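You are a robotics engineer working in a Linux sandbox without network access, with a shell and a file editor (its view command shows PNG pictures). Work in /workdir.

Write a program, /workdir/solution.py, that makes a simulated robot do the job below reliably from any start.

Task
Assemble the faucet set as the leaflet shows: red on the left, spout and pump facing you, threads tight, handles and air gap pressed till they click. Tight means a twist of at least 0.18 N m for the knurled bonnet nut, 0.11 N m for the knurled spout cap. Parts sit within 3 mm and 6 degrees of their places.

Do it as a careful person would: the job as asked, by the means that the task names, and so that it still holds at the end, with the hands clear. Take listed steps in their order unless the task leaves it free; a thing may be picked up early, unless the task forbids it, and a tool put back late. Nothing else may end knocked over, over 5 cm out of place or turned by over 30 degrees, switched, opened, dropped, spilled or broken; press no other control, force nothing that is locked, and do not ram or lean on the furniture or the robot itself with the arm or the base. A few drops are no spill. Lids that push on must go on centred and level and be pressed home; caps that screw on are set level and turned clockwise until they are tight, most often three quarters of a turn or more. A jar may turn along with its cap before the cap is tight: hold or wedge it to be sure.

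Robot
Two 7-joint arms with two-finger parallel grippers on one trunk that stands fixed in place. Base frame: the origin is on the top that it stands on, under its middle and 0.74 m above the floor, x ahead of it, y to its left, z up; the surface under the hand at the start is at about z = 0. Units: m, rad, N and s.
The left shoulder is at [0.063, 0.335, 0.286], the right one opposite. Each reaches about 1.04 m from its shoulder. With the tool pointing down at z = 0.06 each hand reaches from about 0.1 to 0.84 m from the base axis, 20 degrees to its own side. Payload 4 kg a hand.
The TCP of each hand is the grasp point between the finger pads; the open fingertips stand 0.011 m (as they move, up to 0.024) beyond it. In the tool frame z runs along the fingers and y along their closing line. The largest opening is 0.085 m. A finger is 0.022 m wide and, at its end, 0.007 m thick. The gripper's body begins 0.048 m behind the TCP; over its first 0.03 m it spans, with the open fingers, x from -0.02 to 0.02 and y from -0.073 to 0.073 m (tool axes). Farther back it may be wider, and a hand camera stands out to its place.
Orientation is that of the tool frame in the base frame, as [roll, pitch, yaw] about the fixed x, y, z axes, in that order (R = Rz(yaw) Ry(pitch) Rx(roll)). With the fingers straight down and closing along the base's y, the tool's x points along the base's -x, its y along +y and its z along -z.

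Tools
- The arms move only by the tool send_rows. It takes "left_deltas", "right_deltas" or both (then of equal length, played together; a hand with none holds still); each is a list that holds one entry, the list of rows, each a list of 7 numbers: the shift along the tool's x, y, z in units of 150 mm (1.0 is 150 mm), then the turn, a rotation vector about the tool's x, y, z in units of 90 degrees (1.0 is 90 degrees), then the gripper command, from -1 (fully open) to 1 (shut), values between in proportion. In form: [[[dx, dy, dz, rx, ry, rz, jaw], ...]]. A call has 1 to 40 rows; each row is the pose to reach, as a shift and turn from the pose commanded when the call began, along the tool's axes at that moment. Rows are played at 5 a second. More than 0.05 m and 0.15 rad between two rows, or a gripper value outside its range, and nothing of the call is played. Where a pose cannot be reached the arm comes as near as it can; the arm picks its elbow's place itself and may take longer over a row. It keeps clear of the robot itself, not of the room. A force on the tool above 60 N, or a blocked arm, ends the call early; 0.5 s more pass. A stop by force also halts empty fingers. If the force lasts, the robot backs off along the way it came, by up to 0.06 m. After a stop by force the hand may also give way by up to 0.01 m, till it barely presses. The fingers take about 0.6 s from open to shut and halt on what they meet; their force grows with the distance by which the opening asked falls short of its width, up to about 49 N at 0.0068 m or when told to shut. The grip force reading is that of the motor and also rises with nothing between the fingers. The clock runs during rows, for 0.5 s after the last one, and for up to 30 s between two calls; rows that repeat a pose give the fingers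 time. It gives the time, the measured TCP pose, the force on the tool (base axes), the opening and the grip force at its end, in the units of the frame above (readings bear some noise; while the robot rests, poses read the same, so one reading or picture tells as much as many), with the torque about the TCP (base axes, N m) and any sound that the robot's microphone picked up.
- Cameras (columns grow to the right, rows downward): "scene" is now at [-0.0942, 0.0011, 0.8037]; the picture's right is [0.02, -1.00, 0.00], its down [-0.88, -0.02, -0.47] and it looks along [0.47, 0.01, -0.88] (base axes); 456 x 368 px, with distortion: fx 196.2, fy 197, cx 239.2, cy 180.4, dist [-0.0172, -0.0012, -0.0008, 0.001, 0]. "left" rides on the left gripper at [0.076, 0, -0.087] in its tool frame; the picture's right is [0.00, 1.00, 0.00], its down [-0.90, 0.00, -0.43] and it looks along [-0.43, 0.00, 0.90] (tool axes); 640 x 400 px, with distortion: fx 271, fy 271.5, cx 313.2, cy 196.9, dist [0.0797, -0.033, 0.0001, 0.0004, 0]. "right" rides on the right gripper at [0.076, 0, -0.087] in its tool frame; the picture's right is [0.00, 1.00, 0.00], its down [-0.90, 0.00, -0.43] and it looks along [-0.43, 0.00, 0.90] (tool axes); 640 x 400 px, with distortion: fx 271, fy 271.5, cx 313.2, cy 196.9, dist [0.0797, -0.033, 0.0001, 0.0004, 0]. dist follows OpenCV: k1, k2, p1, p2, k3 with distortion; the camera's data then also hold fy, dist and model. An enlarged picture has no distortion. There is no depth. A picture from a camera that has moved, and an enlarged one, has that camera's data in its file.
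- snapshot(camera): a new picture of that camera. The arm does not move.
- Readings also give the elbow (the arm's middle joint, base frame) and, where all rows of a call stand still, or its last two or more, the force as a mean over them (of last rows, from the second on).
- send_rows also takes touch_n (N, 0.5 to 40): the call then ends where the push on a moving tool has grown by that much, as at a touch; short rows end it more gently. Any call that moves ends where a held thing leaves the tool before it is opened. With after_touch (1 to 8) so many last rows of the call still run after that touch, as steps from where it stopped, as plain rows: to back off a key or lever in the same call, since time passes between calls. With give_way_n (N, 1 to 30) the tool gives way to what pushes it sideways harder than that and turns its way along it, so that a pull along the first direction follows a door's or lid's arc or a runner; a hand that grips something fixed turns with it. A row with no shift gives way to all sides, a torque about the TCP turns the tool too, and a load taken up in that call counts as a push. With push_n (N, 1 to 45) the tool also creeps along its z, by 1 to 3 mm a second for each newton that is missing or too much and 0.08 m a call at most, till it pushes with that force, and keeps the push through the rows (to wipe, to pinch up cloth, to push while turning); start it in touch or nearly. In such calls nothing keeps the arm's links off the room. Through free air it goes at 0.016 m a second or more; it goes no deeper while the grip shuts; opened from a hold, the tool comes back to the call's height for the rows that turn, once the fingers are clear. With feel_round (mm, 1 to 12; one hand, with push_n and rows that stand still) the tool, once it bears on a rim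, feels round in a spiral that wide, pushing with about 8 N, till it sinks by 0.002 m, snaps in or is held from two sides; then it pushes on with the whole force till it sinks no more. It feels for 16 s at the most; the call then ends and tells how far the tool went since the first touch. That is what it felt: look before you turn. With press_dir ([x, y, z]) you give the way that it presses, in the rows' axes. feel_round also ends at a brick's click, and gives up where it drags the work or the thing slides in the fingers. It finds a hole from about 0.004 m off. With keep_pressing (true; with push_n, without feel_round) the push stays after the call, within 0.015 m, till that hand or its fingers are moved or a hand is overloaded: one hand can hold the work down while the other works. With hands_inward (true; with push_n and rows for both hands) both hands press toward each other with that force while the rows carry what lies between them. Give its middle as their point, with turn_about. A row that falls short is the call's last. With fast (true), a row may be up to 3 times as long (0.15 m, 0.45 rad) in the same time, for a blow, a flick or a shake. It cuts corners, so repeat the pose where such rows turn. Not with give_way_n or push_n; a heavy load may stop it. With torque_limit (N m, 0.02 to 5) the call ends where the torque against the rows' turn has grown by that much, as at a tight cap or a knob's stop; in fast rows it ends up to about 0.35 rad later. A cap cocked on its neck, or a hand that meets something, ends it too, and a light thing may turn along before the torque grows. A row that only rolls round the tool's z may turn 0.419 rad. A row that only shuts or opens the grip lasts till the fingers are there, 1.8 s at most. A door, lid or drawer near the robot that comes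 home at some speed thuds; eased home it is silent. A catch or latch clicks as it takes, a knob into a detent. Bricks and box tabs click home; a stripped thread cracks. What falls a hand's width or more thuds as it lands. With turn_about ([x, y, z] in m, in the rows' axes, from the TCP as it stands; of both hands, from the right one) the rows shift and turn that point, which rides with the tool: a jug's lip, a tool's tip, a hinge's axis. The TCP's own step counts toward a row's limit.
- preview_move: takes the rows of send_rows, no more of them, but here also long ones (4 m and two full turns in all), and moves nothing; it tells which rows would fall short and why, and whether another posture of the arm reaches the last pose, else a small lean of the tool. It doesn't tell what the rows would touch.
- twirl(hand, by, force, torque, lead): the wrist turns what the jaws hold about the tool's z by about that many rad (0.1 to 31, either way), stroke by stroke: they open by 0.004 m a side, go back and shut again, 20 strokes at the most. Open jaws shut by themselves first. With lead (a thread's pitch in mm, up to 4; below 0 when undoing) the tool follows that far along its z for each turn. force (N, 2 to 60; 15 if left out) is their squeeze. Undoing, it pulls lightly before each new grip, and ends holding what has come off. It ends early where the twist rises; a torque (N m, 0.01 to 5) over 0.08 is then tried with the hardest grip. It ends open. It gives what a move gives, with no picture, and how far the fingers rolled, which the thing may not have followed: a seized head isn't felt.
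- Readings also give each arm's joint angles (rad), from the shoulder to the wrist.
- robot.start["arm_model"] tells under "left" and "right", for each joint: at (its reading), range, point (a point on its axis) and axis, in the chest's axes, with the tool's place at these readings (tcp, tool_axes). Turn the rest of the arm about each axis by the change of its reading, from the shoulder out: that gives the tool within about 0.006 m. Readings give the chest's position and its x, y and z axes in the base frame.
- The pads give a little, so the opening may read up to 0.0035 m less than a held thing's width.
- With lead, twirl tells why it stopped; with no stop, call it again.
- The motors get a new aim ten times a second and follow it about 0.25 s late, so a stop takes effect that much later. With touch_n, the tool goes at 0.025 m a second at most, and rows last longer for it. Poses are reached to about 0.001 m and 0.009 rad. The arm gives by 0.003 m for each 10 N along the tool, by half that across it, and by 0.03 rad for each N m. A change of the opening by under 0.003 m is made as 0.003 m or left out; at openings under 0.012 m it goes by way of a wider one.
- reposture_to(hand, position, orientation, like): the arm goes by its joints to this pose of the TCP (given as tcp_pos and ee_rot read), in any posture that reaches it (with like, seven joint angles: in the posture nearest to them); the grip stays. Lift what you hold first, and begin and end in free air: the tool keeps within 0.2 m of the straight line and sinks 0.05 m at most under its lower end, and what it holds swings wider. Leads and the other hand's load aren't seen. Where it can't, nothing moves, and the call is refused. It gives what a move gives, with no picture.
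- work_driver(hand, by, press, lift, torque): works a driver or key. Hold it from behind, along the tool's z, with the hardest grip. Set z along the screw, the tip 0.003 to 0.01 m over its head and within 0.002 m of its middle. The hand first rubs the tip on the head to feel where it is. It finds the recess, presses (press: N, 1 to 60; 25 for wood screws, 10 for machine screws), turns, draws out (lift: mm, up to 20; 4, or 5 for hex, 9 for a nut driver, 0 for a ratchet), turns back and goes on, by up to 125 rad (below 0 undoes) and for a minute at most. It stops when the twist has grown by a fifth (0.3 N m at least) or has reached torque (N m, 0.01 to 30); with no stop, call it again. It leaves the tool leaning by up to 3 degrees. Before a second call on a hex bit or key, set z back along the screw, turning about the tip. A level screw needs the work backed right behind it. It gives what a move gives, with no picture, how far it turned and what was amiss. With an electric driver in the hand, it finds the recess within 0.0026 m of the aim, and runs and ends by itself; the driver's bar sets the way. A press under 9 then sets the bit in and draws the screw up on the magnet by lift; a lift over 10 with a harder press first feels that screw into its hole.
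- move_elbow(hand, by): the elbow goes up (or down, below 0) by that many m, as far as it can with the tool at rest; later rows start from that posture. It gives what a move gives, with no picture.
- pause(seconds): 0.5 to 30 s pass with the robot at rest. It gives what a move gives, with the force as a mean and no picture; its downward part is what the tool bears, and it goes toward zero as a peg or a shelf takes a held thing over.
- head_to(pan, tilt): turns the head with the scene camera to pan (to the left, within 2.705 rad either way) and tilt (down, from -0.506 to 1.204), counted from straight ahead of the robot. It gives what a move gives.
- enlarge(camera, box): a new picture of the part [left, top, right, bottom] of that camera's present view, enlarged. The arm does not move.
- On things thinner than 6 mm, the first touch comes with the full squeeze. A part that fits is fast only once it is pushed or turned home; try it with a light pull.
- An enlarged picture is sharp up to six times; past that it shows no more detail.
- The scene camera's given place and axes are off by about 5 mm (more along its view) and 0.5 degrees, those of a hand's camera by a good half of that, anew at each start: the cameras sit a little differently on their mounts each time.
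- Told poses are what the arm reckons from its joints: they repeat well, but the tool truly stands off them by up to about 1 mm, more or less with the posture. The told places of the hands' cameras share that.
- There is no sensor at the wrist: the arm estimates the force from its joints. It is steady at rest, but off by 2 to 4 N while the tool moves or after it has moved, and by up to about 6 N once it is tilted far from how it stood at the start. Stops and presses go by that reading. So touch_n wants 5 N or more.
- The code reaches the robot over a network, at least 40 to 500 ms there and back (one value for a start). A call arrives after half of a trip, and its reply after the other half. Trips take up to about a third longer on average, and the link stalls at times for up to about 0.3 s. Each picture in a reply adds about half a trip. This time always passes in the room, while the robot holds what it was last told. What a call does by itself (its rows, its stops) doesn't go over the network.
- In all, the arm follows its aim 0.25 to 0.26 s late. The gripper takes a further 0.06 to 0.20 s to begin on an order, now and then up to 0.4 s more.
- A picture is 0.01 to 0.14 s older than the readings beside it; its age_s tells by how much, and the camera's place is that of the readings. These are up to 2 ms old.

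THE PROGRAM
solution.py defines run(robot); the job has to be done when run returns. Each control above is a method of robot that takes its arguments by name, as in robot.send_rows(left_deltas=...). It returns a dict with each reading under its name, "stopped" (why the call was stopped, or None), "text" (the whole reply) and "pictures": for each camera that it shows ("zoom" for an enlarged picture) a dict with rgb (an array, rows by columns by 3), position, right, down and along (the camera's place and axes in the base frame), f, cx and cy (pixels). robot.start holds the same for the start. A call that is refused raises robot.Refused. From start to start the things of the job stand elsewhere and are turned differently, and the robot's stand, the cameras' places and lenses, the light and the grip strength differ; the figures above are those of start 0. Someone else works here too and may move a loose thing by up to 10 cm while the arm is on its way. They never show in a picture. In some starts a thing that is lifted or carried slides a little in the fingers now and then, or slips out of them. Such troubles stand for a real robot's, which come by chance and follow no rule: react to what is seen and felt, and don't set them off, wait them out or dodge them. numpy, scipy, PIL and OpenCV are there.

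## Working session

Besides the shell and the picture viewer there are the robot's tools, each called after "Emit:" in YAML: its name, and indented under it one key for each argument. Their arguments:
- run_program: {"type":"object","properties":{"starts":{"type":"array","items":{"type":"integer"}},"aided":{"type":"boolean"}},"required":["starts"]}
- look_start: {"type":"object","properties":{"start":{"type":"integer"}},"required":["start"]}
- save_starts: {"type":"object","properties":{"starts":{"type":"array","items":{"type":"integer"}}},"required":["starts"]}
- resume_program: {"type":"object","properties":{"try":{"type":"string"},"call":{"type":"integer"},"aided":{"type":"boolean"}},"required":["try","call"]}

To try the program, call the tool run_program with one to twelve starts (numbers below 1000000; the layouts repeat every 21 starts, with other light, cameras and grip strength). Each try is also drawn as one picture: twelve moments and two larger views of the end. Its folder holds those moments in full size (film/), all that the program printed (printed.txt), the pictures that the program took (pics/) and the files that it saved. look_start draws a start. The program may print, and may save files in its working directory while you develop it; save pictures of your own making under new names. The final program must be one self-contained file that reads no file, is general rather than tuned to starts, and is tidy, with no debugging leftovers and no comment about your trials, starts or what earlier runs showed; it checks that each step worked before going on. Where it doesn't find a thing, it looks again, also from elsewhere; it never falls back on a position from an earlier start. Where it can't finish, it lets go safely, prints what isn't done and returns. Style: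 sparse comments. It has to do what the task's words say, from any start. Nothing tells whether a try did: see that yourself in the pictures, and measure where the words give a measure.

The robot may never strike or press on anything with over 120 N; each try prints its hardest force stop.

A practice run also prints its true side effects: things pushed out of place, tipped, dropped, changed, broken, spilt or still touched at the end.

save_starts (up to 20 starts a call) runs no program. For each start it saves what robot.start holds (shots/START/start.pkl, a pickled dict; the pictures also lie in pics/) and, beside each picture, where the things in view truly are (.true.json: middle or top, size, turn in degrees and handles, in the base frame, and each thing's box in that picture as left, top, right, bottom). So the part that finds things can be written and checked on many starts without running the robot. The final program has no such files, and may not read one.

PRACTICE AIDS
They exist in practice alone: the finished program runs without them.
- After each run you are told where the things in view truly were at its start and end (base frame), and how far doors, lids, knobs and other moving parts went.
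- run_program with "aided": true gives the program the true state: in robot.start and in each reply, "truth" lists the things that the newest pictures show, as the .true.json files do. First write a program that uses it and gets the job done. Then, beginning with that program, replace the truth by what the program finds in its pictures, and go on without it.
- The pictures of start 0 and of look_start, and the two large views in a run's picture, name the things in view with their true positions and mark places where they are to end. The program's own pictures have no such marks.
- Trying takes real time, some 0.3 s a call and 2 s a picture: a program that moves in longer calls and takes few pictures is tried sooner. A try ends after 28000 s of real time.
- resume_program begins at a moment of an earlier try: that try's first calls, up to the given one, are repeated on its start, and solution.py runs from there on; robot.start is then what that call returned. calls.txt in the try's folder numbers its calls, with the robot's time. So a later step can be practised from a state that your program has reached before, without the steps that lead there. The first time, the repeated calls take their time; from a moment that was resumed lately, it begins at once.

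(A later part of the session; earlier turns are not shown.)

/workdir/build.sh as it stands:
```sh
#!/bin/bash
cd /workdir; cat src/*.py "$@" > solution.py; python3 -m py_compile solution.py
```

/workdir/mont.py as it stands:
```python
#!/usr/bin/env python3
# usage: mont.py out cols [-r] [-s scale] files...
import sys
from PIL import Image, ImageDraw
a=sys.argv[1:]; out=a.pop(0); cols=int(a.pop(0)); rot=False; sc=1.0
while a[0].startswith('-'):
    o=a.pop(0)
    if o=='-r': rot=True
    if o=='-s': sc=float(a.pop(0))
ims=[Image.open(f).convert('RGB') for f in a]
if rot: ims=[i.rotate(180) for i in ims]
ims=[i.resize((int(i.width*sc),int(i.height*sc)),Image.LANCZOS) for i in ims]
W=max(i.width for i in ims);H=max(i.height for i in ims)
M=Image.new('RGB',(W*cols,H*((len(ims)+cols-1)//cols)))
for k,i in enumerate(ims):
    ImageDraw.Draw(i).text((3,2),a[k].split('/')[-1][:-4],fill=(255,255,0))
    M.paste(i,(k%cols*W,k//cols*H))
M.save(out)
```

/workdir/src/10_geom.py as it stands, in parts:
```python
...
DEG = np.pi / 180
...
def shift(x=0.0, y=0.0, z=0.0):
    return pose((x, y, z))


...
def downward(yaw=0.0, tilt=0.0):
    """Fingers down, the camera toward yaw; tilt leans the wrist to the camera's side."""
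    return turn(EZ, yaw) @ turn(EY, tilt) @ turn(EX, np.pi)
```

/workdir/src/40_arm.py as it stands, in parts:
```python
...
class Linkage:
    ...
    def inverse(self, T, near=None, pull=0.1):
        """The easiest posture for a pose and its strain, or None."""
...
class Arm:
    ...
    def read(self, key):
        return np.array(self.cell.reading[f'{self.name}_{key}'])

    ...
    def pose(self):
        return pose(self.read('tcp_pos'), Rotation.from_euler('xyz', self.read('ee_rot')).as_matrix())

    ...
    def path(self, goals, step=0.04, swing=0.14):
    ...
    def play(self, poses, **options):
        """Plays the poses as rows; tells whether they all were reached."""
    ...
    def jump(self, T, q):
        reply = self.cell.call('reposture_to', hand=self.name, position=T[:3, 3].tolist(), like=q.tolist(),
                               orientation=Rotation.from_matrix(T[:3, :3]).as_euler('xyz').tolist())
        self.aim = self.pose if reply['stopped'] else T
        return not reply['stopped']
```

View /workdir/tmp/m.png

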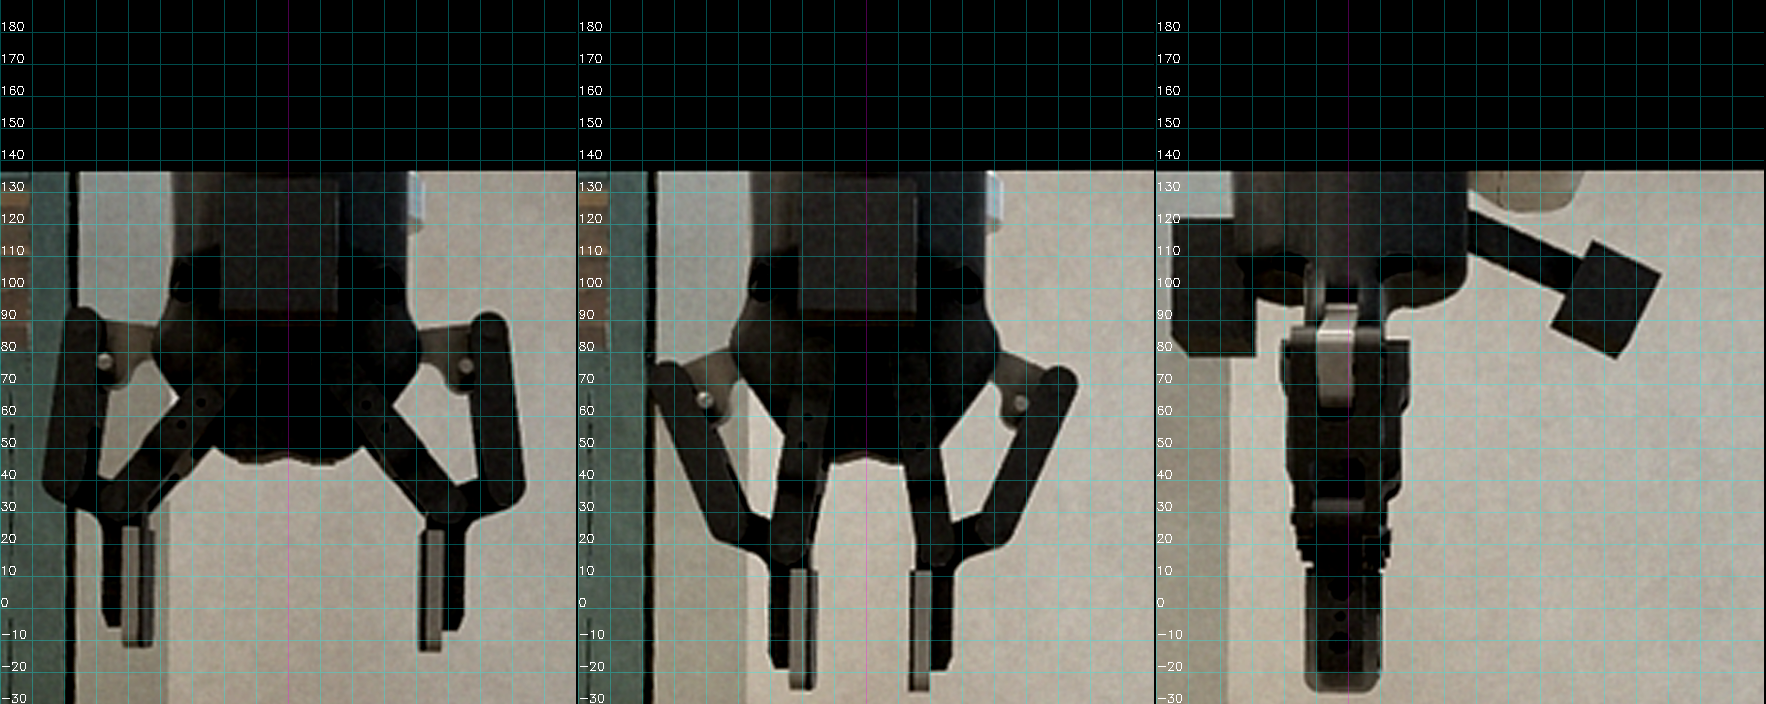

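View /workdir/tmp/m2.png

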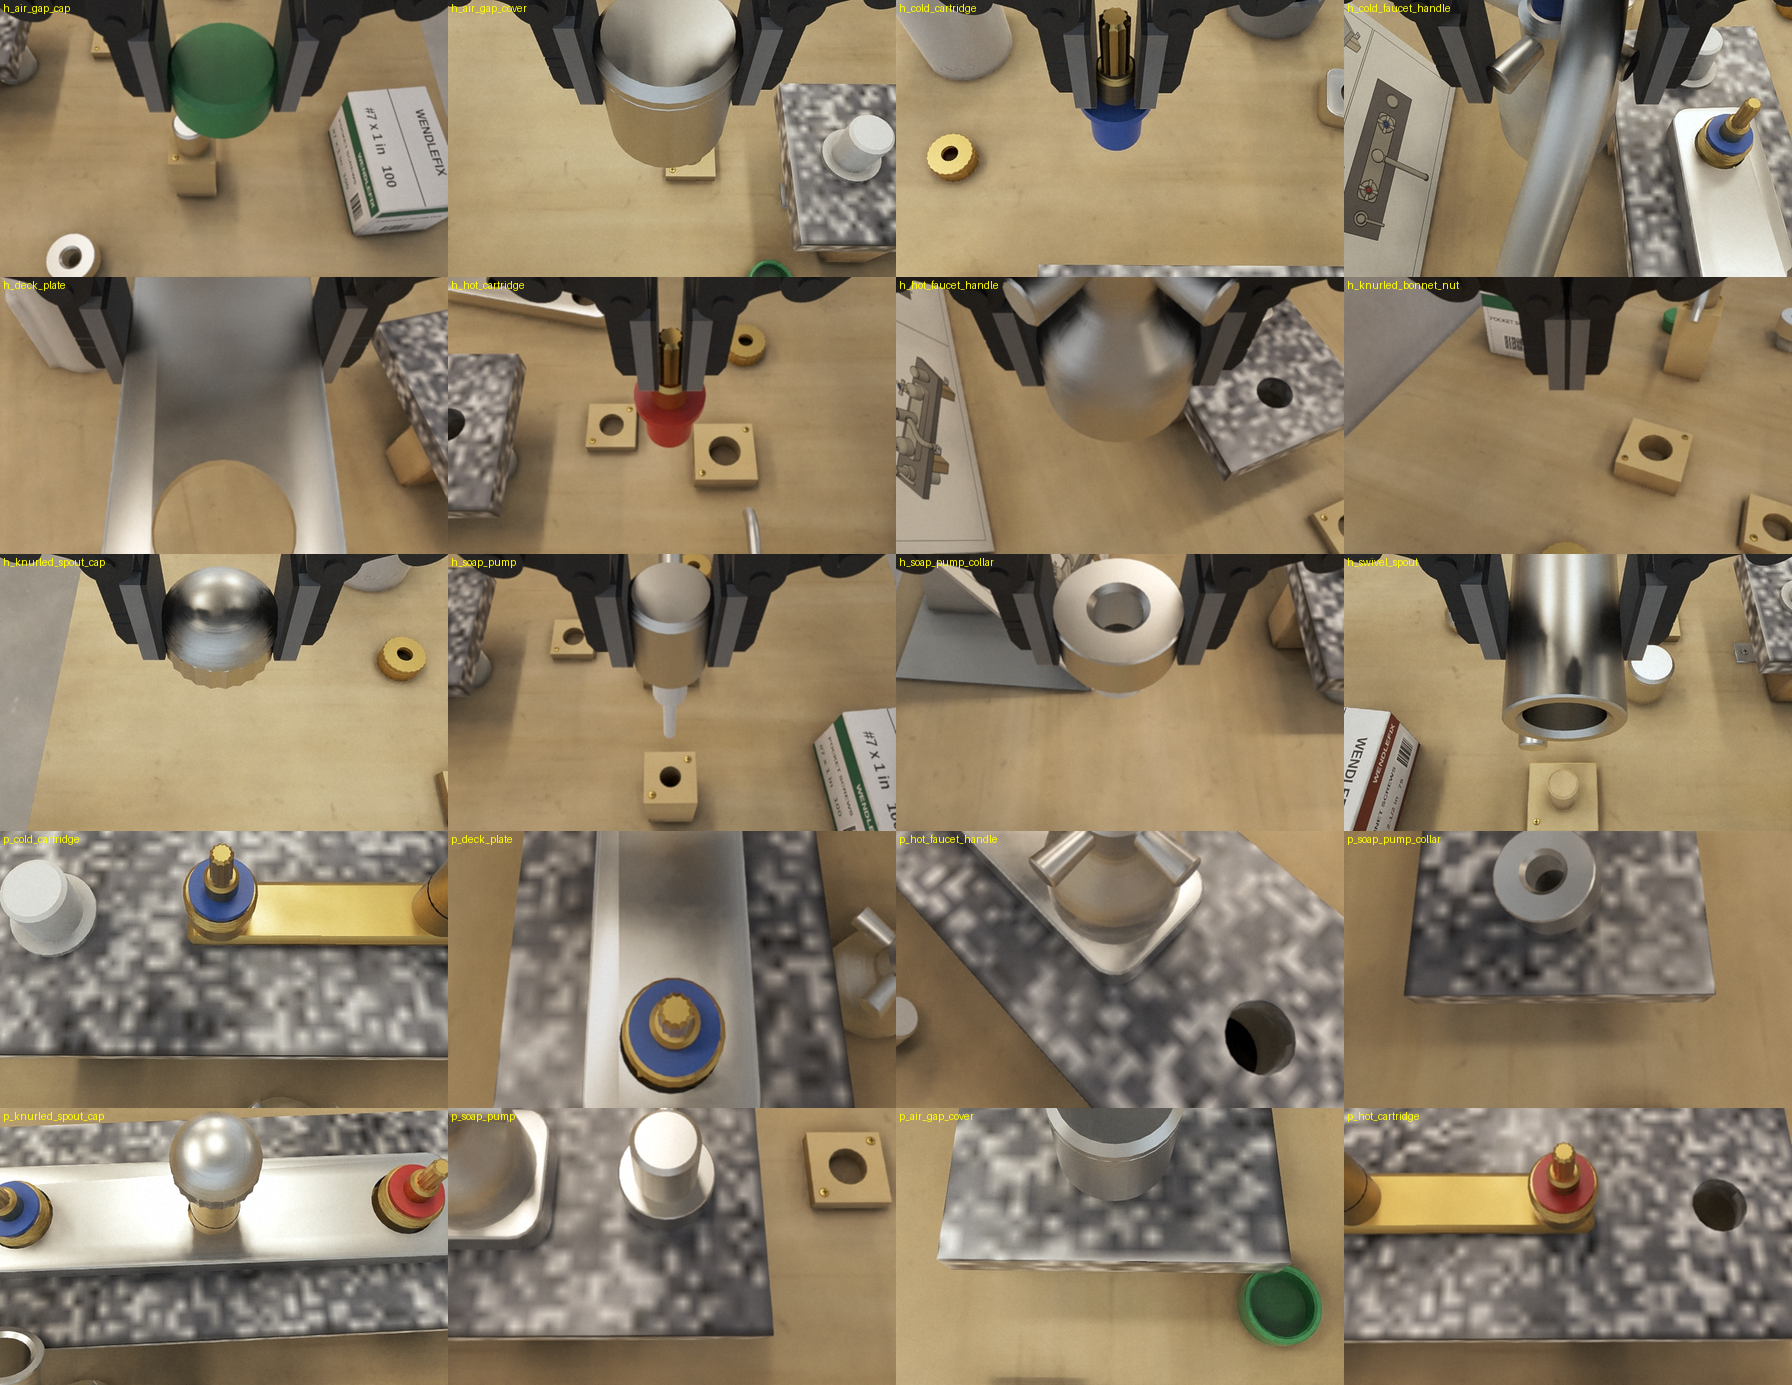

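```bash
cd /workdir
df -h /workdir | tail -1
cat > dev/common.py <<'EOF'
import time, pickle
np.set_printoptions(precision=4, suppress=True, linewidth=200)
def extra(d):
    return ' | '.join(l[:150] for l in d['text'].split('\n') if not l.startswith(('time_s', 'left_', 'right_', 'chest', 'head pan', 'left joints', 'right joints', 'stops so far')))
class Cell:
    def __init__(s, robot):
        s.robot, s.reading, s.n = robot, dict(robot.start), 0
        s.L, s.R = Arm(s, 'left'), Arm(s, 'right')
        s.start = {}
        for t in robot.start['truth']: s.start.setdefault(t['name'], []).append(t)
        sp = s.start['swivel spout'][0]['centre']; s.F = np.array([round(sp[0] - 0.071, 3), sp[1] + 0.385, 0])
    def call(s, name, **kw):
        d = getattr(s.robot, name)(**kw); s.reading.update(d); s.n += 1
        e = extra(d)
        if e and name not in ('enlarge',): print('     >', s.n, name, e[:300])
        return d
    def go(s, a, T):
        q, _ = a.links.inverse(T, a.joints)
        if q is None: print('NO IK', T[:3, 3]); return False
        return a.jump(T, q)
    def shot(s, cam, n, box):
        d = s.call('enlarge', camera=cam, box=list(box)); p = dict(d['pictures']['zoom'])
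        cv2.imwrite(n + '.png', p.pop('rgb')[:, :, ::-1])
        p.update(cam=cam, left=s.L.pose, right_=s.R.pose, wl=s.L.width, wr=s.R.width, truth=d.get('truth'), F=s.F)
        pickle.dump(p, open(n + '.pk', 'wb'))
    def tr(s, name, near=None):
        l = [t for t in s.reading['truth'] if t['name'] == name]
        if near is not None: l.sort(key=lambda t: np.linalg.norm(np.array(t['centre'][:2]) - near[:2]))
        return l[0] if l else None
    def log(s, tag, a, name):
        t = s.tr(name, a.pose[:3, 3])
        print(s.n, tag, (a.pose[:3, 3] * 1000).round(1), 'F', a.read('wrist_force'), 'Mz', a.read('wrist_torque')[2], 'w', a.width, '|', t and (t['centre'], t['yaw'], t['tilt'], t['foot_top_z']), s.reading['time_s'])
EOF
cat > dev/t3.py <<'EOF'
def run(robot):
    c = Cell(robot); F = c.F; t0 = time.time()
    TILE = (120, 0, 520, 250)
    def over(y, s): return pose(F + [0, y, 0.47]) @ downward(s * np.pi / 2, -13 * DEG) @ shift(-0.076, 0, 0.087)
    arms = ((c.L, 1), (c.R, -1))
    for a, s in arms:
        c.go(a, over(0.43 * s, s)); c.shot(a.name, f'out_{a.name}', TILE)
    c.call('head_to', pan=float(np.arctan2(F[1], F[0] + 0.09)), tilt=1.1)
    f = robot.start['pictures']['scene']['f']; h = f * 0.42
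    c.shot('scene', 'scene_l', (int(239 - 2 * h), int(185 - h * 0.9), int(239 + 0.2 * h), int(185 + h * 0.9)))
    c.shot('scene', 'scene_r', (int(239 - 0.2 * h), int(185 - h * 0.9), int(239 + 2 * h), int(185 + h * 0.9)))
    for a, s in arms:
        c.go(a, over(0.15 * s, s)); c.shot(a.name, f'in_{a.name}', TILE)
        for i, yaw in enumerate((80, -20, -120)):
            T = pose(F + [0, 0.05 * s, 0.25]) @ downward(s * yaw * DEG)
            if i == 0: c.go(a, T)
            else: a.play(a.path([T], swing=0.4))
            c.shot(a.name, f'cal{i}_{a.name}', TILE)
        if s == 1: c.go(a, over(0.43 * s, s))
    print('real', time.time() - t0, c.reading['time_s'])
EOF
./build.sh dev/common.py dev/t3.py
```

```text
/dev/vda        252G  1.6G   80G   2% /
```

Emit:
run_program:
  starts: [0,2,3,5,6,8,9,14,15,17,18,19]
  aided: true

```text
start 0: the program ran to its end; ended at 58 s after 24 calls; force stops 0; side effects: none; picture: runs/008_start0/film.png
truly, at the start (base frame, m): hot cartridge middle [0.541, 0.514, 0.032], turned 137.0 degrees; cold cartridge middle [0.184, -0.298, 0.032], turned -27.0 degrees; deck plate middle [0.13, -0.099, 0.01], turned -82.0 degrees; swivel spout middle [0.436, -0.335, 0.056], turned -90.0 degrees; soap pump collar middle [0.145, 0.205, 0.018], turned -131.0 degrees; soap pump middle [0.494, 0.234, 0.009], turned -170.0 degrees; knurled bonnet nut middle [0.257, 0.38, 0.009], turned -17.0 degrees; hot faucet handle middle [0.461, 0.232, 0.034], turned 53.0 degrees; knurled bonnet nut middle [0.477, -0.119, 0.009], turned -177.0 degrees; cold faucet handle middle [0.602, -0.223, 0.034], turned -175.0 degrees; knurled spout cap middle [0.629, -0.384, 0.012], turned 103.0 degrees; air gap cap middle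 [0.209, 0.309, 0.009], turned -9.0 degrees; air gap cover middle [0.336, -0.498, 0.023], turned 6.0 degrees
truly, at the end (base frame, m): hot cartridge middle [0.541, 0.514, 0.032], turned 137.0 degrees; cold cartridge middle [0.184, -0.298, 0.032], turned -27.0 degrees; deck plate middle [0.13, -0.099, 0.01], turned -82.0 degrees; swivel spout middle [0.436, -0.335, 0.056], turned -90.0 degrees; soap pump collar middle [0.145, 0.205, 0.018], turned -131.0 degrees; soap pump middle [0.494, 0.234, 0.009], turned -170.0 degrees; knurled bonnet nut middle [0.257, 0.38, 0.009], turned -17.0 degrees; hot faucet handle middle [0.461, 0.232, 0.034], turned 53.0 degrees; knurled bonnet nut middle [0.477, -0.119, 0.009], turned -177.0 degrees; cold faucet handle middle [0.602, -0.223, 0.034], turned -175.0 degrees; knurled spout cap middle [0.629, -0.384, 0.012], turned 103.0 degrees; air gap cap middle [0.209, 0.309, 0.009], turned -9.0 degrees; air gap cover middle [0.336, -0.498, 0.023], turned 6.0 degrees; leaflet middle [0.65, 0.102, 0.133], turned -84.0 degrees; pocket screw box middle [0.5, 0.61, 0.038], turned 5.0 degrees
real 51.800400733947754 58.0

start 2: the program ran to its end; ended at 61 s after 24 calls; force stops 0; side effects: none; picture: runs/008_start2/film.png
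truly, at the start (base frame, m): hot cartridge middle [0.261, 0.059, 0.032], turned 86.0 degrees; cold cartridge middle [0.491, -0.577, 0.032], turned -38.0 degrees; deck plate middle [0.224, -0.105, 0.01], turned -81.0 degrees; swivel spout middle [0.436, -0.485, 0.056], turned -90.0 degrees; soap pump collar middle [0.212, 0.268, 0.018], turned -80.0 degrees; soap pump middle [0.475, 0.292, 0.009], turned 126.0 degrees; knurled bonnet nut middle [0.372, 0.47, 0.009], turned -79.0 degrees; hot faucet handle middle [0.473, 0.174, 0.034], turned 159.0 degrees; knurled bonnet nut middle [0.112, -0.216, 0.009], turned -10.0 degrees; cold faucet handle middle [0.492, -0.354, 0.034], turned -1.0 degrees; knurled spout cap middle [0.389, -0.6, 0.012], turned -74.0 degrees; air gap cap middle [0.422, 0.356, 0.009], turned 38.0 degrees; air gap cover middle [0.191, -0.335, 0.023], turned 20.0 degrees
truly, at the end (base frame, m): hot cartridge middle [0.261, 0.059, 0.032], turned 86.0 degrees; cold cartridge middle [0.491, -0.577, 0.032], turned -38.0 degrees; deck plate middle [0.224, -0.105, 0.01], turned -81.0 degrees; swivel spout middle [0.436, -0.485, 0.056], turned -90.0 degrees; soap pump collar middle [0.212, 0.268, 0.018], turned -80.0 degrees; soap pump middle [0.475, 0.292, 0.009], turned 126.0 degrees; knurled bonnet nut middle [0.372, 0.47, 0.009], turned -79.0 degrees; hot faucet handle middle [0.473, 0.174, 0.034], turned 159.0 degrees; knurled bonnet nut middle [0.112, -0.216, 0.009], turned -10.0 degrees; cold faucet handle middle [0.492, -0.354, 0.034], turned -1.0 degrees; knurled spout cap middle [0.389, -0.6, 0.012], turned -74.0 degrees; air gap cap middle [0.422, 0.356, 0.009], turned 38.0 degrees; air gap cover middle [0.191, -0.335, 0.023], turned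 20.0 degrees; leaflet middle [0.673, -0.196, 0.133], turned -98.0 degrees; pocket screw box middle [0.5, 0.46, 0.038], turned 5.0 degrees
real 52.858338832855225 60.1

start 3: the program ran to its end; ended at 63 s after 24 calls; force stops 0; side effects: none; picture: runs/008_start3/film.png
truly, at the start (base frame, m): hot cartridge middle [0.222, 0.248, 0.032], turned -68.0 degrees; cold cartridge middle [0.221, -0.231, 0.032], turned 65.0 degrees; deck plate middle [0.224, 0.071, 0.01], turned -86.0 degrees; swivel spout middle [0.436, -0.335, 0.056], turned -90.0 degrees; soap pump middle [0.47, 0.435, 0.058], turned -90.0 degrees; knurled bonnet nut middle [0.273, 0.6, 0.009], turned -144.0 degrees; hot faucet handle middle [0.421, 0.339, 0.034], turned 54.0 degrees; knurled bonnet nut middle [0.464, 0.058, 0.009], turned -3.0 degrees; cold faucet handle middle [0.443, -0.197, 0.034], turned -109.0 degrees; knurled spout cap middle [0.069, -0.161, 0.012], turned -148.0 degrees; air gap cap middle [0.402, 0.574, 0.009], turned 11.0 degrees; air gap cover middle [0.165, -0.156, 0.023], turned 55.0 degrees; leaflet middle [0.685, 0.052, 0.133], turned -90.0 degrees
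truly, at the end (base frame, m): hot cartridge middle [0.222, 0.248, 0.032], turned -68.0 degrees; cold cartridge middle [0.221, -0.231, 0.032], turned 65.0 degrees; deck plate middle [0.224, 0.071, 0.01], turned -86.0 degrees; swivel spout middle [0.436, -0.335, 0.056], turned -90.0 degrees; soap pump collar middle [0.185, 0.436, 0.018], turned -165.0 degrees; soap pump middle [0.47, 0.435, 0.058], turned -90.0 degrees; knurled bonnet nut middle [0.273, 0.6, 0.009], turned -144.0 degrees; hot faucet handle middle [0.421, 0.339, 0.034], turned 54.0 degrees; knurled bonnet nut middle [0.464, 0.058, 0.009], turned -3.0 degrees; cold faucet handle middle [0.443, -0.197, 0.034], turned -109.0 degrees; knurled spout cap middle [0.069, -0.161, 0.012], turned -148.0 degrees; air gap cap middle [0.402, 0.574, 0.009], turned 11.0 degrees; air gap cover middle [0.165, -0.156, 0.023], turned 55.0 degrees; leaflet middle [0.685, 0.052, 0.133], turned -90.0 degrees; pocket screw box middle [0.5, 0.61, 0.038], turned 5.0 degrees
real 57.217634201049805 62.7

start 5: the program ran to its end; ended at 52 s after 24 calls; force stops 0; side effects: none; picture: runs/008_start5/film.png
truly, at the start (base frame, m): hot cartridge middle [0.237, 0.459, 0.032], turned -44.0 degrees; deck plate middle [0.206, -0.125, 0.01], turned -68.0 degrees; swivel spout middle [0.436, -0.485, 0.056], turned -90.0 degrees; soap pump collar middle [0.242, 0.393, 0.018], turned 33.0 degrees; soap pump middle [0.502, 0.11, 0.009], turned -91.0 degrees; knurled bonnet nut middle [0.147, 0.25, 0.009], turned 42.0 degrees; hot faucet handle middle [0.407, 0.179, 0.034], turned -102.0 degrees; knurled bonnet nut middle [0.494, -0.08, 0.009], turned -52.0 degrees; cold faucet handle middle [0.49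, -0.312, 0.034], turned 7.0 degrees; knurled spout cap middle [0.47, -0.578, 0.012], turned 96.0 degrees; air gap cap middle [0.247, 0.097, 0.009], turned 167.0 degrees; air gap cover middle [0.264, -0.296, 0.023], turned -173.0 degrees; leaflet middle [0.647, -0.11, 0.133], turned -91.0 degrees
truly, at the end (base frame, m): hot cartridge middle [0.237, 0.459, 0.032], turned -44.0 degrees; cold cartridge middle [0.182, -0.407, 0.032], turned -2.0 degrees; deck plate middle [0.206, -0.125, 0.01], turned -68.0 degrees; swivel spout middle [0.436, -0.485, 0.056], turned -90.0 degrees; soap pump collar middle [0.242, 0.393, 0.018], turned 33.0 degrees; soap pump middle [0.502, 0.11, 0.009], turned -91.0 degrees; knurled bonnet nut middle [0.147, 0.25, 0.009], turned 42.0 degrees; hot faucet handle middle [0.407, 0.179, 0.034], turned -102.0 degrees; knurled bonnet nut middle [0.494, -0.08, 0.009], turned -52.0 degrees; cold faucet handle middle [0.49, -0.312, 0.034], turned 7.0 degrees; knurled spout cap middle [0.47, -0.578, 0.012], turned 96.0 degrees; air gap cap middle [0.247, 0.097, 0.009], turned 167.0 degrees; air gap cover middle [0.264, -0.296, 0.023], turned -173.0 degrees; leaflet middle [0.647, -0.11, 0.133], turned -91.0 degrees; pocket screw box middle [0.5, 0.46, 0.038], turned 5.0 degrees
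real 50.6366662979126 51.9

start 6: the program ran to its end; ended at 60 s after 24 calls; force stops 0; side effects: none; picture: runs/008_start6/film.png
truly, at the start (base frame, m): hot cartridge middle [0.29, 0.447, 0.032], turned 19.0 degrees; cold cartridge middle [0.457, -0.101, 0.032], turned 113.0 degrees; deck plate middle [0.456, 0.103, 0.01], turned -88.0 degrees; swivel spout middle [0.436, -0.335, 0.056], turned -90.0 degrees; soap pump collar middle [0.202, 0.206, 0.018], turned 27.0 degrees; soap pump middle [0.505, 0.487, 0.009], turned 64.0 degrees; knurled bonnet nut middle [0.197, 0.282, 0.009], turned -115.0 degrees; hot faucet handle middle [0.472, 0.317, 0.034], turned 90.0 degrees; knurled bonnet nut middle [0.275, -0.405, 0.009], turned -114.0 degrees; cold faucet handle middle [0.435, -0.218, 0.034], turned 106.0 degrees; knurled spout cap middle [0.178, -0.391, 0.012], turned -168.0 degrees; air gap cap middle [0.396, 0.555, 0.009], turned -21.0 degrees; air gap cover middle [0.239, -0.289, 0.023], turned 123.0 degrees; leaflet middle [0.607, -0.004, 0.133], turned -91.0 degrees
truly, at the end (base frame, m): hot cartridge middle [0.29, 0.447, 0.032], turned 19.0 degrees; cold cartridge middle [0.457, -0.101, 0.032], turned 113.0 degrees; deck plate middle [0.456, 0.103, 0.01], turned -88.0 degrees; swivel spout middle [0.436, -0.335, 0.056], turned -90.0 degrees; soap pump collar middle [0.202, 0.206, 0.018], turned 27.0 degrees; soap pump middle [0.505, 0.487, 0.009], turned 64.0 degrees; knurled bonnet nut middle [0.197, 0.282, 0.009], turned -115.0 degrees; hot faucet handle middle [0.472, 0.317, 0.034], turned 90.0 degrees; knurled bonnet nut middle [0.275, -0.405, 0.009], turned -114.0 degrees; cold faucet handle middle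 [0.435, -0.218, 0.034], turned 106.0 degrees; knurled spout cap middle [0.178, -0.391, 0.012], turned -168.0 degrees; air gap cap middle [0.396, 0.555, 0.009], turned -21.0 degrees; air gap cover middle [0.239, -0.289, 0.023], turned 123.0 degrees; leaflet middle [0.607, -0.004, 0.133], turned -91.0 degrees; pocket screw box middle [0.5, 0.61, 0.038], turned 5.0 degrees
real 54.24320864677429 59.9

start 8: the program ran to its end; ended at 57 s after 23 calls; force stops 0; side effects: none; picture: runs/008_start8/film.png
truly, at the start (base frame, m): hot cartridge middle [0.159, 0.214, 0.032], turned -177.0 degrees; cold cartridge middle [0.556, -0.067, 0.032], turned -49.0 degrees; deck plate middle [0.192, 0.403, 0.01], turned 72.0 degrees; swivel spout middle [0.436, -0.185, 0.056], turned -90.0 degrees; soap pump collar middle [0.577, 0.557, 0.018], turned 85.0 degrees; soap pump middle [0.722, 0.71, 0.009], turned -78.0 degrees; knurled bonnet nut middle [0.301, 0.719, 0.009], turned -35.0 degrees; hot faucet handle middle [0.512, 0.472, 0.034], turned -52.0 degrees; knurled bonnet nut middle [0.501, 0.156, 0.009], turned 22.0 degrees; cold faucet handle middle [0.495, -0.09, 0.034], turned -90.0 degrees; knurled spout cap middle [0.453, 0.034, 0.012], turned -157.0 degrees; air gap cap middle [0.374, 0.489, 0.009], turned 115.0 degrees; air gap cover middle [0.232, -0.016, 0.023], turned 174.0 degrees
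truly, at the end (base frame, m): hot cartridge middle [0.159, 0.214, 0.032], turned -177.0 degrees; cold cartridge middle [0.556, -0.067, 0.032], turned -49.0 degrees; deck plate middle [0.192, 0.403, 0.01], turned 72.0 degrees; swivel spout middle [0.436, -0.185, 0.056], turned -90.0 degrees; soap pump collar middle [0.577, 0.557, 0.018], turned 85.0 degrees; soap pump middle [0.722, 0.71, 0.009], turned -78.0 degrees; knurled bonnet nut middle [0.301, 0.719, 0.009], turned -35.0 degrees; hot faucet handle middle [0.512, 0.472, 0.034], turned -52.0 degrees; knurled bonnet nut middle [0.501, 0.156, 0.009], turned 22.0 degrees; cold faucet handle middle [0.495, -0.09, 0.034], turned -90.0 degrees; knurled spout cap middle [0.453, 0.034, 0.012], turned -157.0 degrees; air gap cap middle [0.374, 0.489, 0.009], turned 115.0 degrees; air gap cover middle [0.232, -0.016, 0.023], turned 174.0 degrees; leaflet middle [0.639, 0.2, 0.133], turned -90.0 degrees; pocket screw box middle [0.5, 0.76, 0.038], turned 5.0 degrees
NO IK [0.365  0.1045 0.3681]
real 50.00287079811096 56.6

start 9: the program ran to its end; ended at 54 s after 24 calls; force stops 0; side effects: none; picture: runs/008_start9/film.png
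truly, at the start (base frame, m): hot cartridge middle [0.494, 0.261, 0.032], turned -22.0 degrees; cold cartridge middle [0.472, -0.18, 0.032], turned -178.0 degrees; deck plate middle [0.139, 0.085, 0.01], turned -65.0 degrees; swivel spout middle [0.436, -0.335, 0.056], turned -90.0 degrees; soap pump collar middle [0.401, 0.403, 0.02], turned -20.0 degrees; soap pump middle [0.512, 0.489, 0.009], turned 153.0 degrees; knurled bonnet nut middle [0.172, 0.483, 0.009], turned -102.0 degrees; hot faucet handle middle [0.405, 0.317, 0.034], turned -91.0 degrees; knurled bonnet nut middle [0.238, -0.16, 0.009], turned 162.0 degrees; cold faucet handle middle [0.495, -0.25, 0.034], turned -92.0 degrees; knurled spout cap middle [0.487, -0.112, 0.012], turned -118.0 degrees; air gap cap middle [0.164, 0.395, 0.009], turned 0.0 degrees; air gap cover middle [0.23, -0.293, 0.023], turned 142.0 degrees; leaflet middle [0.672, 0.024, 0.133], turned -98.0 degrees
truly, at the end (base frame, m): hot cartridge middle [0.494, 0.261, 0.032], turned -22.0 degrees; cold cartridge middle [0.472, -0.18, 0.032], turned -178.0 degrees; deck plate middle [0.139, 0.085, 0.01], turned -65.0 degrees; swivel spout middle [0.436, -0.335, 0.056], turned -90.0 degrees; soap pump collar middle [0.401, 0.403, 0.02], turned -20.0 degrees; soap pump middle [0.512, 0.489, 0.009], turned 153.0 degrees; knurled bonnet nut middle [0.172, 0.483, 0.009], turned -102.0 degrees; hot faucet handle middle [0.405, 0.317, 0.034], turned -91.0 degrees; knurled bonnet nut middle [0.238, -0.16, 0.009], turned 162.0 degrees; cold faucet handle middle [0.495, -0.25, 0.034], turned -92.0 degrees; knurled spout cap middle [0.487, -0.112, 0.012], turned -118.0 degrees; air gap cap middle [0.164, 0.395, 0.009], turned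 0.0 degrees; air gap cover middle [0.23, -0.293, 0.023], turned 142.0 degrees; leaflet middle [0.672, 0.024, 0.133], turned -98.0 degrees; pocket screw box middle [0.5, 0.61, 0.038], turned 5.0 degrees
real 49.494598388671875 54.2

start 14: the program ran to its end; ended at 58 s after 24 calls; force stops 0; side effects: none; picture: runs/008_start14/film.png
truly, at the start (base frame, m): hot cartridge middle [0.19, 0.592, 0.032], turned 143.0 degrees; cold cartridge middle [0.328, -0.341, 0.032], turned 170.0 degrees; deck plate middle [0.121, 0.107, 0.01], turned -98.0 degrees; swivel spout middle [0.386, -0.185, 0.056], turned -90.0 degrees; soap pump collar middle [0.497, 0.613, 0.018], turned -54.0 degrees; soap pump middle [0.463, 0.516, 0.009], turned 92.0 degrees; knurled bonnet nut middle [0.285, 0.679, 0.009], turned 72.0 degrees; hot faucet handle middle [0.43, 0.411, 0.034], turned 127.0 degrees; knurled bonnet nut middle [0.24, -0.356, 0.009], turned 135.0 degrees; cold faucet handle middle [0.43, -0.058, 0.034], turned -26.0 degrees; knurled spout cap middle [0.153, -0.103, 0.012], turned 145.0 degrees; air gap cap middle [0.152, 0.339, 0.009], turned -169.0 degrees; air gap cover middle [0.613, -0.047, 0.023], turned 3.0 degrees; leaflet middle [0.603, 0.22, 0.133], turned -92.0 degrees
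truly, at the end (base frame, m): hot cartridge middle [0.19, 0.592, 0.032], turned 143.0 degrees; cold cartridge middle [0.328, -0.341, 0.032], turned 170.0 degrees; deck plate middle [0.121, 0.107, 0.01], turned -98.0 degrees; swivel spout middle [0.386, -0.185, 0.056], turned -90.0 degrees; soap pump collar middle [0.497, 0.613, 0.018], turned -54.0 degrees; soap pump middle [0.463, 0.516, 0.009], turned 92.0 degrees; knurled bonnet nut middle [0.285, 0.679, 0.009], turned 72.0 degrees; hot faucet handle middle [0.43, 0.411, 0.034], turned 127.0 degrees; knurled bonnet nut middle [0.24, -0.356, 0.009], turned 135.0 degrees; cold faucet handle middle [0.43, -0.058, 0.034], turned -26.0 degrees; knurled spout cap middle [0.153, -0.103, 0.012], turned 145.0 degrees; air gap cap middle [0.152, 0.339, 0.009], turned -169.0 degrees; air gap cover middle [0.613, -0.047, 0.023], turned 3.0 degrees; leaflet middle [0.603, 0.22, 0.133], turned -92.0 degrees; pocket screw box middle [0.45, 0.76, 0.038], turned 5.0 degrees
real 53.45552206039429 57.2

start 15: the program ran to its end; ended at 46 s after 23 calls; force stops 0; side effects: none; picture: runs/008_start15/film.png
truly, at the start (base frame, m): hot cartridge middle [0.468, -0.199, 0.032], turned -37.0 degrees; cold cartridge middle [0.173, -0.307, 0.032], turned -95.0 degrees; deck plate middle [0.13, -0.168, 0.01], turned 37.0 degrees; swivel spout middle [0.436, -0.585, 0.056], turned -90.0 degrees; soap pump collar middle [0.338, 0.322, 0.018], turned -134.0 degrees; soap pump middle [0.483, 0.241, 0.009], turned 91.0 degrees; knurled bonnet nut middle [0.452, 0.143, 0.009], turned -120.0 degrees; hot faucet handle middle [0.439, 0.061, 0.034], turned -99.0 degrees; knurled bonnet nut middle [0.355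, -0.686, 0.009], turned 50.0 degrees; cold faucet handle middle [0.478, -0.461, 0.034], turned -94.0 degrees; knurled spout cap middle [0.626, -0.477, 0.012], turned 4.0 degrees; air gap cap middle [0.195, 0.041, 0.009], turned 109.0 degrees; air gap cover middle [0.38, -0.49, 0.023], turned -30.0 degrees; leaflet middle [0.652, -0.142, 0.133], turned -93.0 degrees
truly, at the end (base frame, m): hot cartridge middle [0.468, -0.199, 0.032], turned -37.0 degrees; cold cartridge middle [0.173, -0.307, 0.032], turned -95.0 degrees; deck plate middle [0.13, -0.168, 0.01], turned 37.0 degrees; swivel spout middle [0.436, -0.585, 0.056], turned -90.0 degrees; soap pump collar middle [0.338, 0.322, 0.018], turned -134.0 degrees; soap pump middle [0.483, 0.241, 0.009], turned 91.0 degrees; knurled bonnet nut middle [0.452, 0.143, 0.009], turned -120.0 degrees; hot faucet handle middle [0.439, 0.061, 0.034], turned -99.0 degrees; knurled bonnet nut middle [0.355, -0.686, 0.009], turned 50.0 degrees; cold faucet handle middle [0.478, -0.461, 0.034], turned -94.0 degrees; knurled spout cap middle [0.626, -0.477, 0.012], turned 4.0 degrees; air gap cap middle [0.195, 0.041, 0.009], turned 109.0 degrees; air gap cover middle [0.38, -0.49, 0.023], turned -30.0 degrees; leaflet middle [0.652, -0.142, 0.133], turned -93.0 degrees; pocket screw box middle [0.5, 0.36, 0.038], turned 5.0 degrees
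NO IK [ 0.365  -0.1045  0.3681]
real 44.927011013031006 46.1

start 17: the program ran to its end; ended at 61 s after 24 calls; force stops 0; side effects: none; picture: runs/008_start17/film.png
truly, at the start (base frame, m): hot cartridge middle [0.509, 0.3, 0.032], turned -9.0 degrees; cold cartridge middle [0.409, -0.257, 0.032], turned -13.0 degrees; deck plate middle [0.166, -0.143, 0.01], turned -136.0 degrees; swivel spout middle [0.386, -0.435, 0.056], turned -90.0 degrees; soap pump collar middle [0.137, 0.053, 0.018], turned -102.0 degrees; soap pump middle [0.463, 0.361, 0.009], turned 108.0 degrees; knurled bonnet nut middle [0.403, -0.014, 0.009], turned 47.0 degrees; hot faucet handle middle [0.523, 0.197, 0.034], turned -111.0 degrees; knurled bonnet nut middle [0.46, -0.167, 0.009], turned -8.0 degrees; cold faucet handle middle [0.423, -0.337, 0.034], turned -115.0 degrees; knurled spout cap middle [0.163, -0.456, 0.012], turned -93.0 degrees; air gap cap middle [0.343, 0.213, 0.009], turned -14.0 degrees; air gap cover middle [0.317, -0.553, 0.023], turned 134.0 degrees; leaflet middle [0.622, -0.111, 0.133], turned -98.0 degrees
truly, at the end (base frame, m): hot cartridge middle [0.509, 0.3, 0.032], turned -9.0 degrees; cold cartridge middle [0.409, -0.257, 0.032], turned -13.0 degrees; deck plate middle [0.166, -0.143, 0.01], turned -136.0 degrees; swivel spout middle [0.386, -0.435, 0.056], turned -90.0 degrees; soap pump collar middle [0.137, 0.053, 0.018], turned -102.0 degrees; soap pump middle [0.463, 0.361, 0.009], turned 108.0 degrees; knurled bonnet nut middle [0.403, -0.014, 0.009], turned 47.0 degrees; hot faucet handle middle [0.523, 0.197, 0.034], turned -111.0 degrees; knurled bonnet nut middle [0.46, -0.167, 0.009], turned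 -8.0 degrees; cold faucet handle middle [0.423, -0.337, 0.034], turned -115.0 degrees; knurled spout cap middle [0.163, -0.456, 0.012], turned -93.0 degrees; air gap cap middle [0.343, 0.213, 0.009], turned -14.0 degrees; air gap cover middle [0.317, -0.553, 0.023], turned 134.0 degrees; leaflet middle [0.622, -0.111, 0.133], turned -98.0 degrees; pocket screw box middle [0.45, 0.51, 0.038], turned 5.0 degrees
real 56.83069133758545 60.2

start 18: the program ran to its end; ended at 60 s after 24 calls; force stops 0; side effects: none; picture: runs/008_start18/film.png
truly, at the start (base frame, m): hot cartridge middle [0.149, 0.615, 0.032], turned -132.0 degrees; cold cartridge middle [0.203, -0.134, 0.032], turned 135.0 degrees; deck plate middle [0.111, 0.028, 0.01], turned 80.0 degrees; swivel spout middle [0.386, -0.185, 0.056], turned -90.0 degrees; soap pump collar middle [0.53, 0.497, 0.018], turned 177.0 degrees; soap pump middle [0.444, 0.67, 0.009], turned -6.0 degrees; knurled bonnet nut middle [0.162, 0.453, 0.009], turned 125.0 degrees; hot faucet handle middle [0.381, 0.482, 0.034], turned -51.0 degrees; knurled bonnet nut middle [0.591, -0.167, 0.009], turned -92.0 degrees; cold faucet handle middle [0.467, -0.096, 0.034], turned -61.0 degrees; knurled spout cap middle [0.374, -0.251, 0.012], turned -177.0 degrees; air gap cap middle [0.558, 0.561, 0.009], turned 152.0 degrees; air gap cover middle [0.203, -0.038, 0.023], turned 171.0 degrees; leaflet middle [0.558, 0.188, 0.133], turned -105.0 degrees
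truly, at the end (base frame, m): hot cartridge middle [0.149, 0.615, 0.032], turned -132.0 degrees; cold cartridge middle [0.203, -0.134, 0.032], turned 135.0 degrees; deck plate middle [0.111, 0.028, 0.01], turned 80.0 degrees; swivel spout middle [0.386, -0.185, 0.056], turned -90.0 degrees; soap pump collar middle [0.53, 0.497, 0.018], turned 177.0 degrees; soap pump middle [0.444, 0.67, 0.009], turned -6.0 degrees; knurled bonnet nut middle [0.162, 0.453, 0.009], turned 125.0 degrees; hot faucet handle middle [0.381, 0.482, 0.034], turned -51.0 degrees; knurled bonnet nut middle [0.591, -0.167, 0.009], turned -92.0 degrees; cold faucet handle middle [0.467, -0.096, 0.034], turned -61.0 degrees; knurled spout cap middle [0.374, -0.251, 0.012], turned -177.0 degrees; air gap cap middle [0.558, 0.561, 0.009], turned 152.0 degrees; air gap cover middle [0.203, -0.038, 0.023], turned 171.0 degrees; leaflet middle [0.558, 0.188, 0.133], turned -105.0 degrees; pocket screw box middle [0.45, 0.76, 0.038], turned 5.0 degrees
real 51.39120626449585 59.1

start 19: the program ran to its end; ended at 57 s after 24 calls; force stops 0; side effects: none; picture: runs/008_start19/film.png
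truly, at the start (base frame, m): hot cartridge middle [0.244, 0.072, 0.032], turned -154.0 degrees; cold cartridge middle [0.464, -0.107, 0.032], turned -31.0 degrees; deck plate middle [0.147, -0.092, 0.01], turned 61.0 degrees; swivel spout middle [0.436, -0.485, 0.056], turned -90.0 degrees; soap pump collar middle [0.471, -0.039, 0.018], turned 139.0 degrees; soap pump middle [0.509, 0.355, 0.009], turned 173.0 degrees; knurled bonnet nut middle [0.562, 0.336, 0.009], turned 122.0 degrees; hot faucet handle middle [0.49, 0.148, 0.034], turned -120.0 degrees; cold faucet handle middle [0.426, -0.415, 0.034], turned -77.0 degrees; knurled spout cap middle [0.38, -0.668, 0.012], turned 49.0 degrees; air gap cap middle [0.284, 0.298, 0.009], turned -145.0 degrees; air gap cover middle [0.186, -0.332, 0.023], turned -17.0 degrees; leaflet middle [0.672, -0.131, 0.133], turned -82.0 degrees
truly, at the end (base frame, m): hot cartridge middle [0.244, 0.072, 0.032], turned -154.0 degrees; cold cartridge middle [0.464, -0.107, 0.032], turned -31.0 degrees; deck plate middle [0.147, -0.092, 0.01], turned 61.0 degrees; swivel spout middle [0.436, -0.485, 0.056], turned -90.0 degrees; soap pump collar middle [0.471, -0.039, 0.018], turned 139.0 degrees; soap pump middle [0.509, 0.355, 0.009], turned 173.0 degrees; knurled bonnet nut middle [0.562, 0.336, 0.009], turned 122.0 degrees; hot faucet handle middle [0.49, 0.148, 0.034], turned -120.0 degrees; knurled bonnet nut middle [0.132, -0.412, 0.009], turned 96.0 degrees; cold faucet handle middle [0.426, -0.415, 0.034], turned -77.0 degrees; knurled spout cap middle [0.38, -0.668, 0.012], turned 49.0 degrees; air gap cap middle [0.284, 0.298, 0.009], turned -145.0 degrees; air gap cover middle [0.186, -0.332, 0.023], turned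 -17.0 degrees; leaflet middle [0.672, -0.131, 0.133], turned -82.0 degrees; pocket screw box middle [0.5, 0.46, 0.038], turned 5.0 degrees
real 51.4859516620636 56.2
```

```bash
cd /workdir; tail -n 4 $(ls -d runs/* | tail -12 | sed 's/$/\/printed.txt/') | cut -c1-200 | grep -v '^$'; D=$(ls -d runs/* | tail -12 | head -1); ./mont.py tmp/m.png 3 $D/{out_left,in_left,in_right,out_right,scene_l,scene_r,cal0_left,cal1_left,cal2_left}.png
```

```text
==> runs/008_start0/printed.txt <==
real 51.800400733947754 58.0
==> runs/008_start14/printed.txt <==
real 53.45552206039429 57.2
==> runs/008_start15/printed.txt <==
NO IK [ 0.365  -0.1045  0.3681]
real 44.927011013031006 46.1
==> runs/008_start17/printed.txt <==
real 56.83069133758545 60.2
==> runs/008_start18/printed.txt <==
real 51.39120626449585 59.1
==> runs/008_start19/printed.txt <==
real 51.4859516620636 56.2
==> runs/008_start2/printed.txt <==
real 52.858338832855225 60.1
==> runs/008_start3/printed.txt <==
real 57.217634201049805 62.7
==> runs/008_start5/printed.txt <==
real 50.6366662979126 51.9
==> runs/008_start6/printed.txt <==
real 54.24320864677429 59.9
==> runs/008_start8/printed.txt <==
NO IK [0.365  0.1045 0.3681]
real 50.00287079811096 56.6
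==> runs/008_start9/printed.txt <==
real 49.494598388671875 54.2
```

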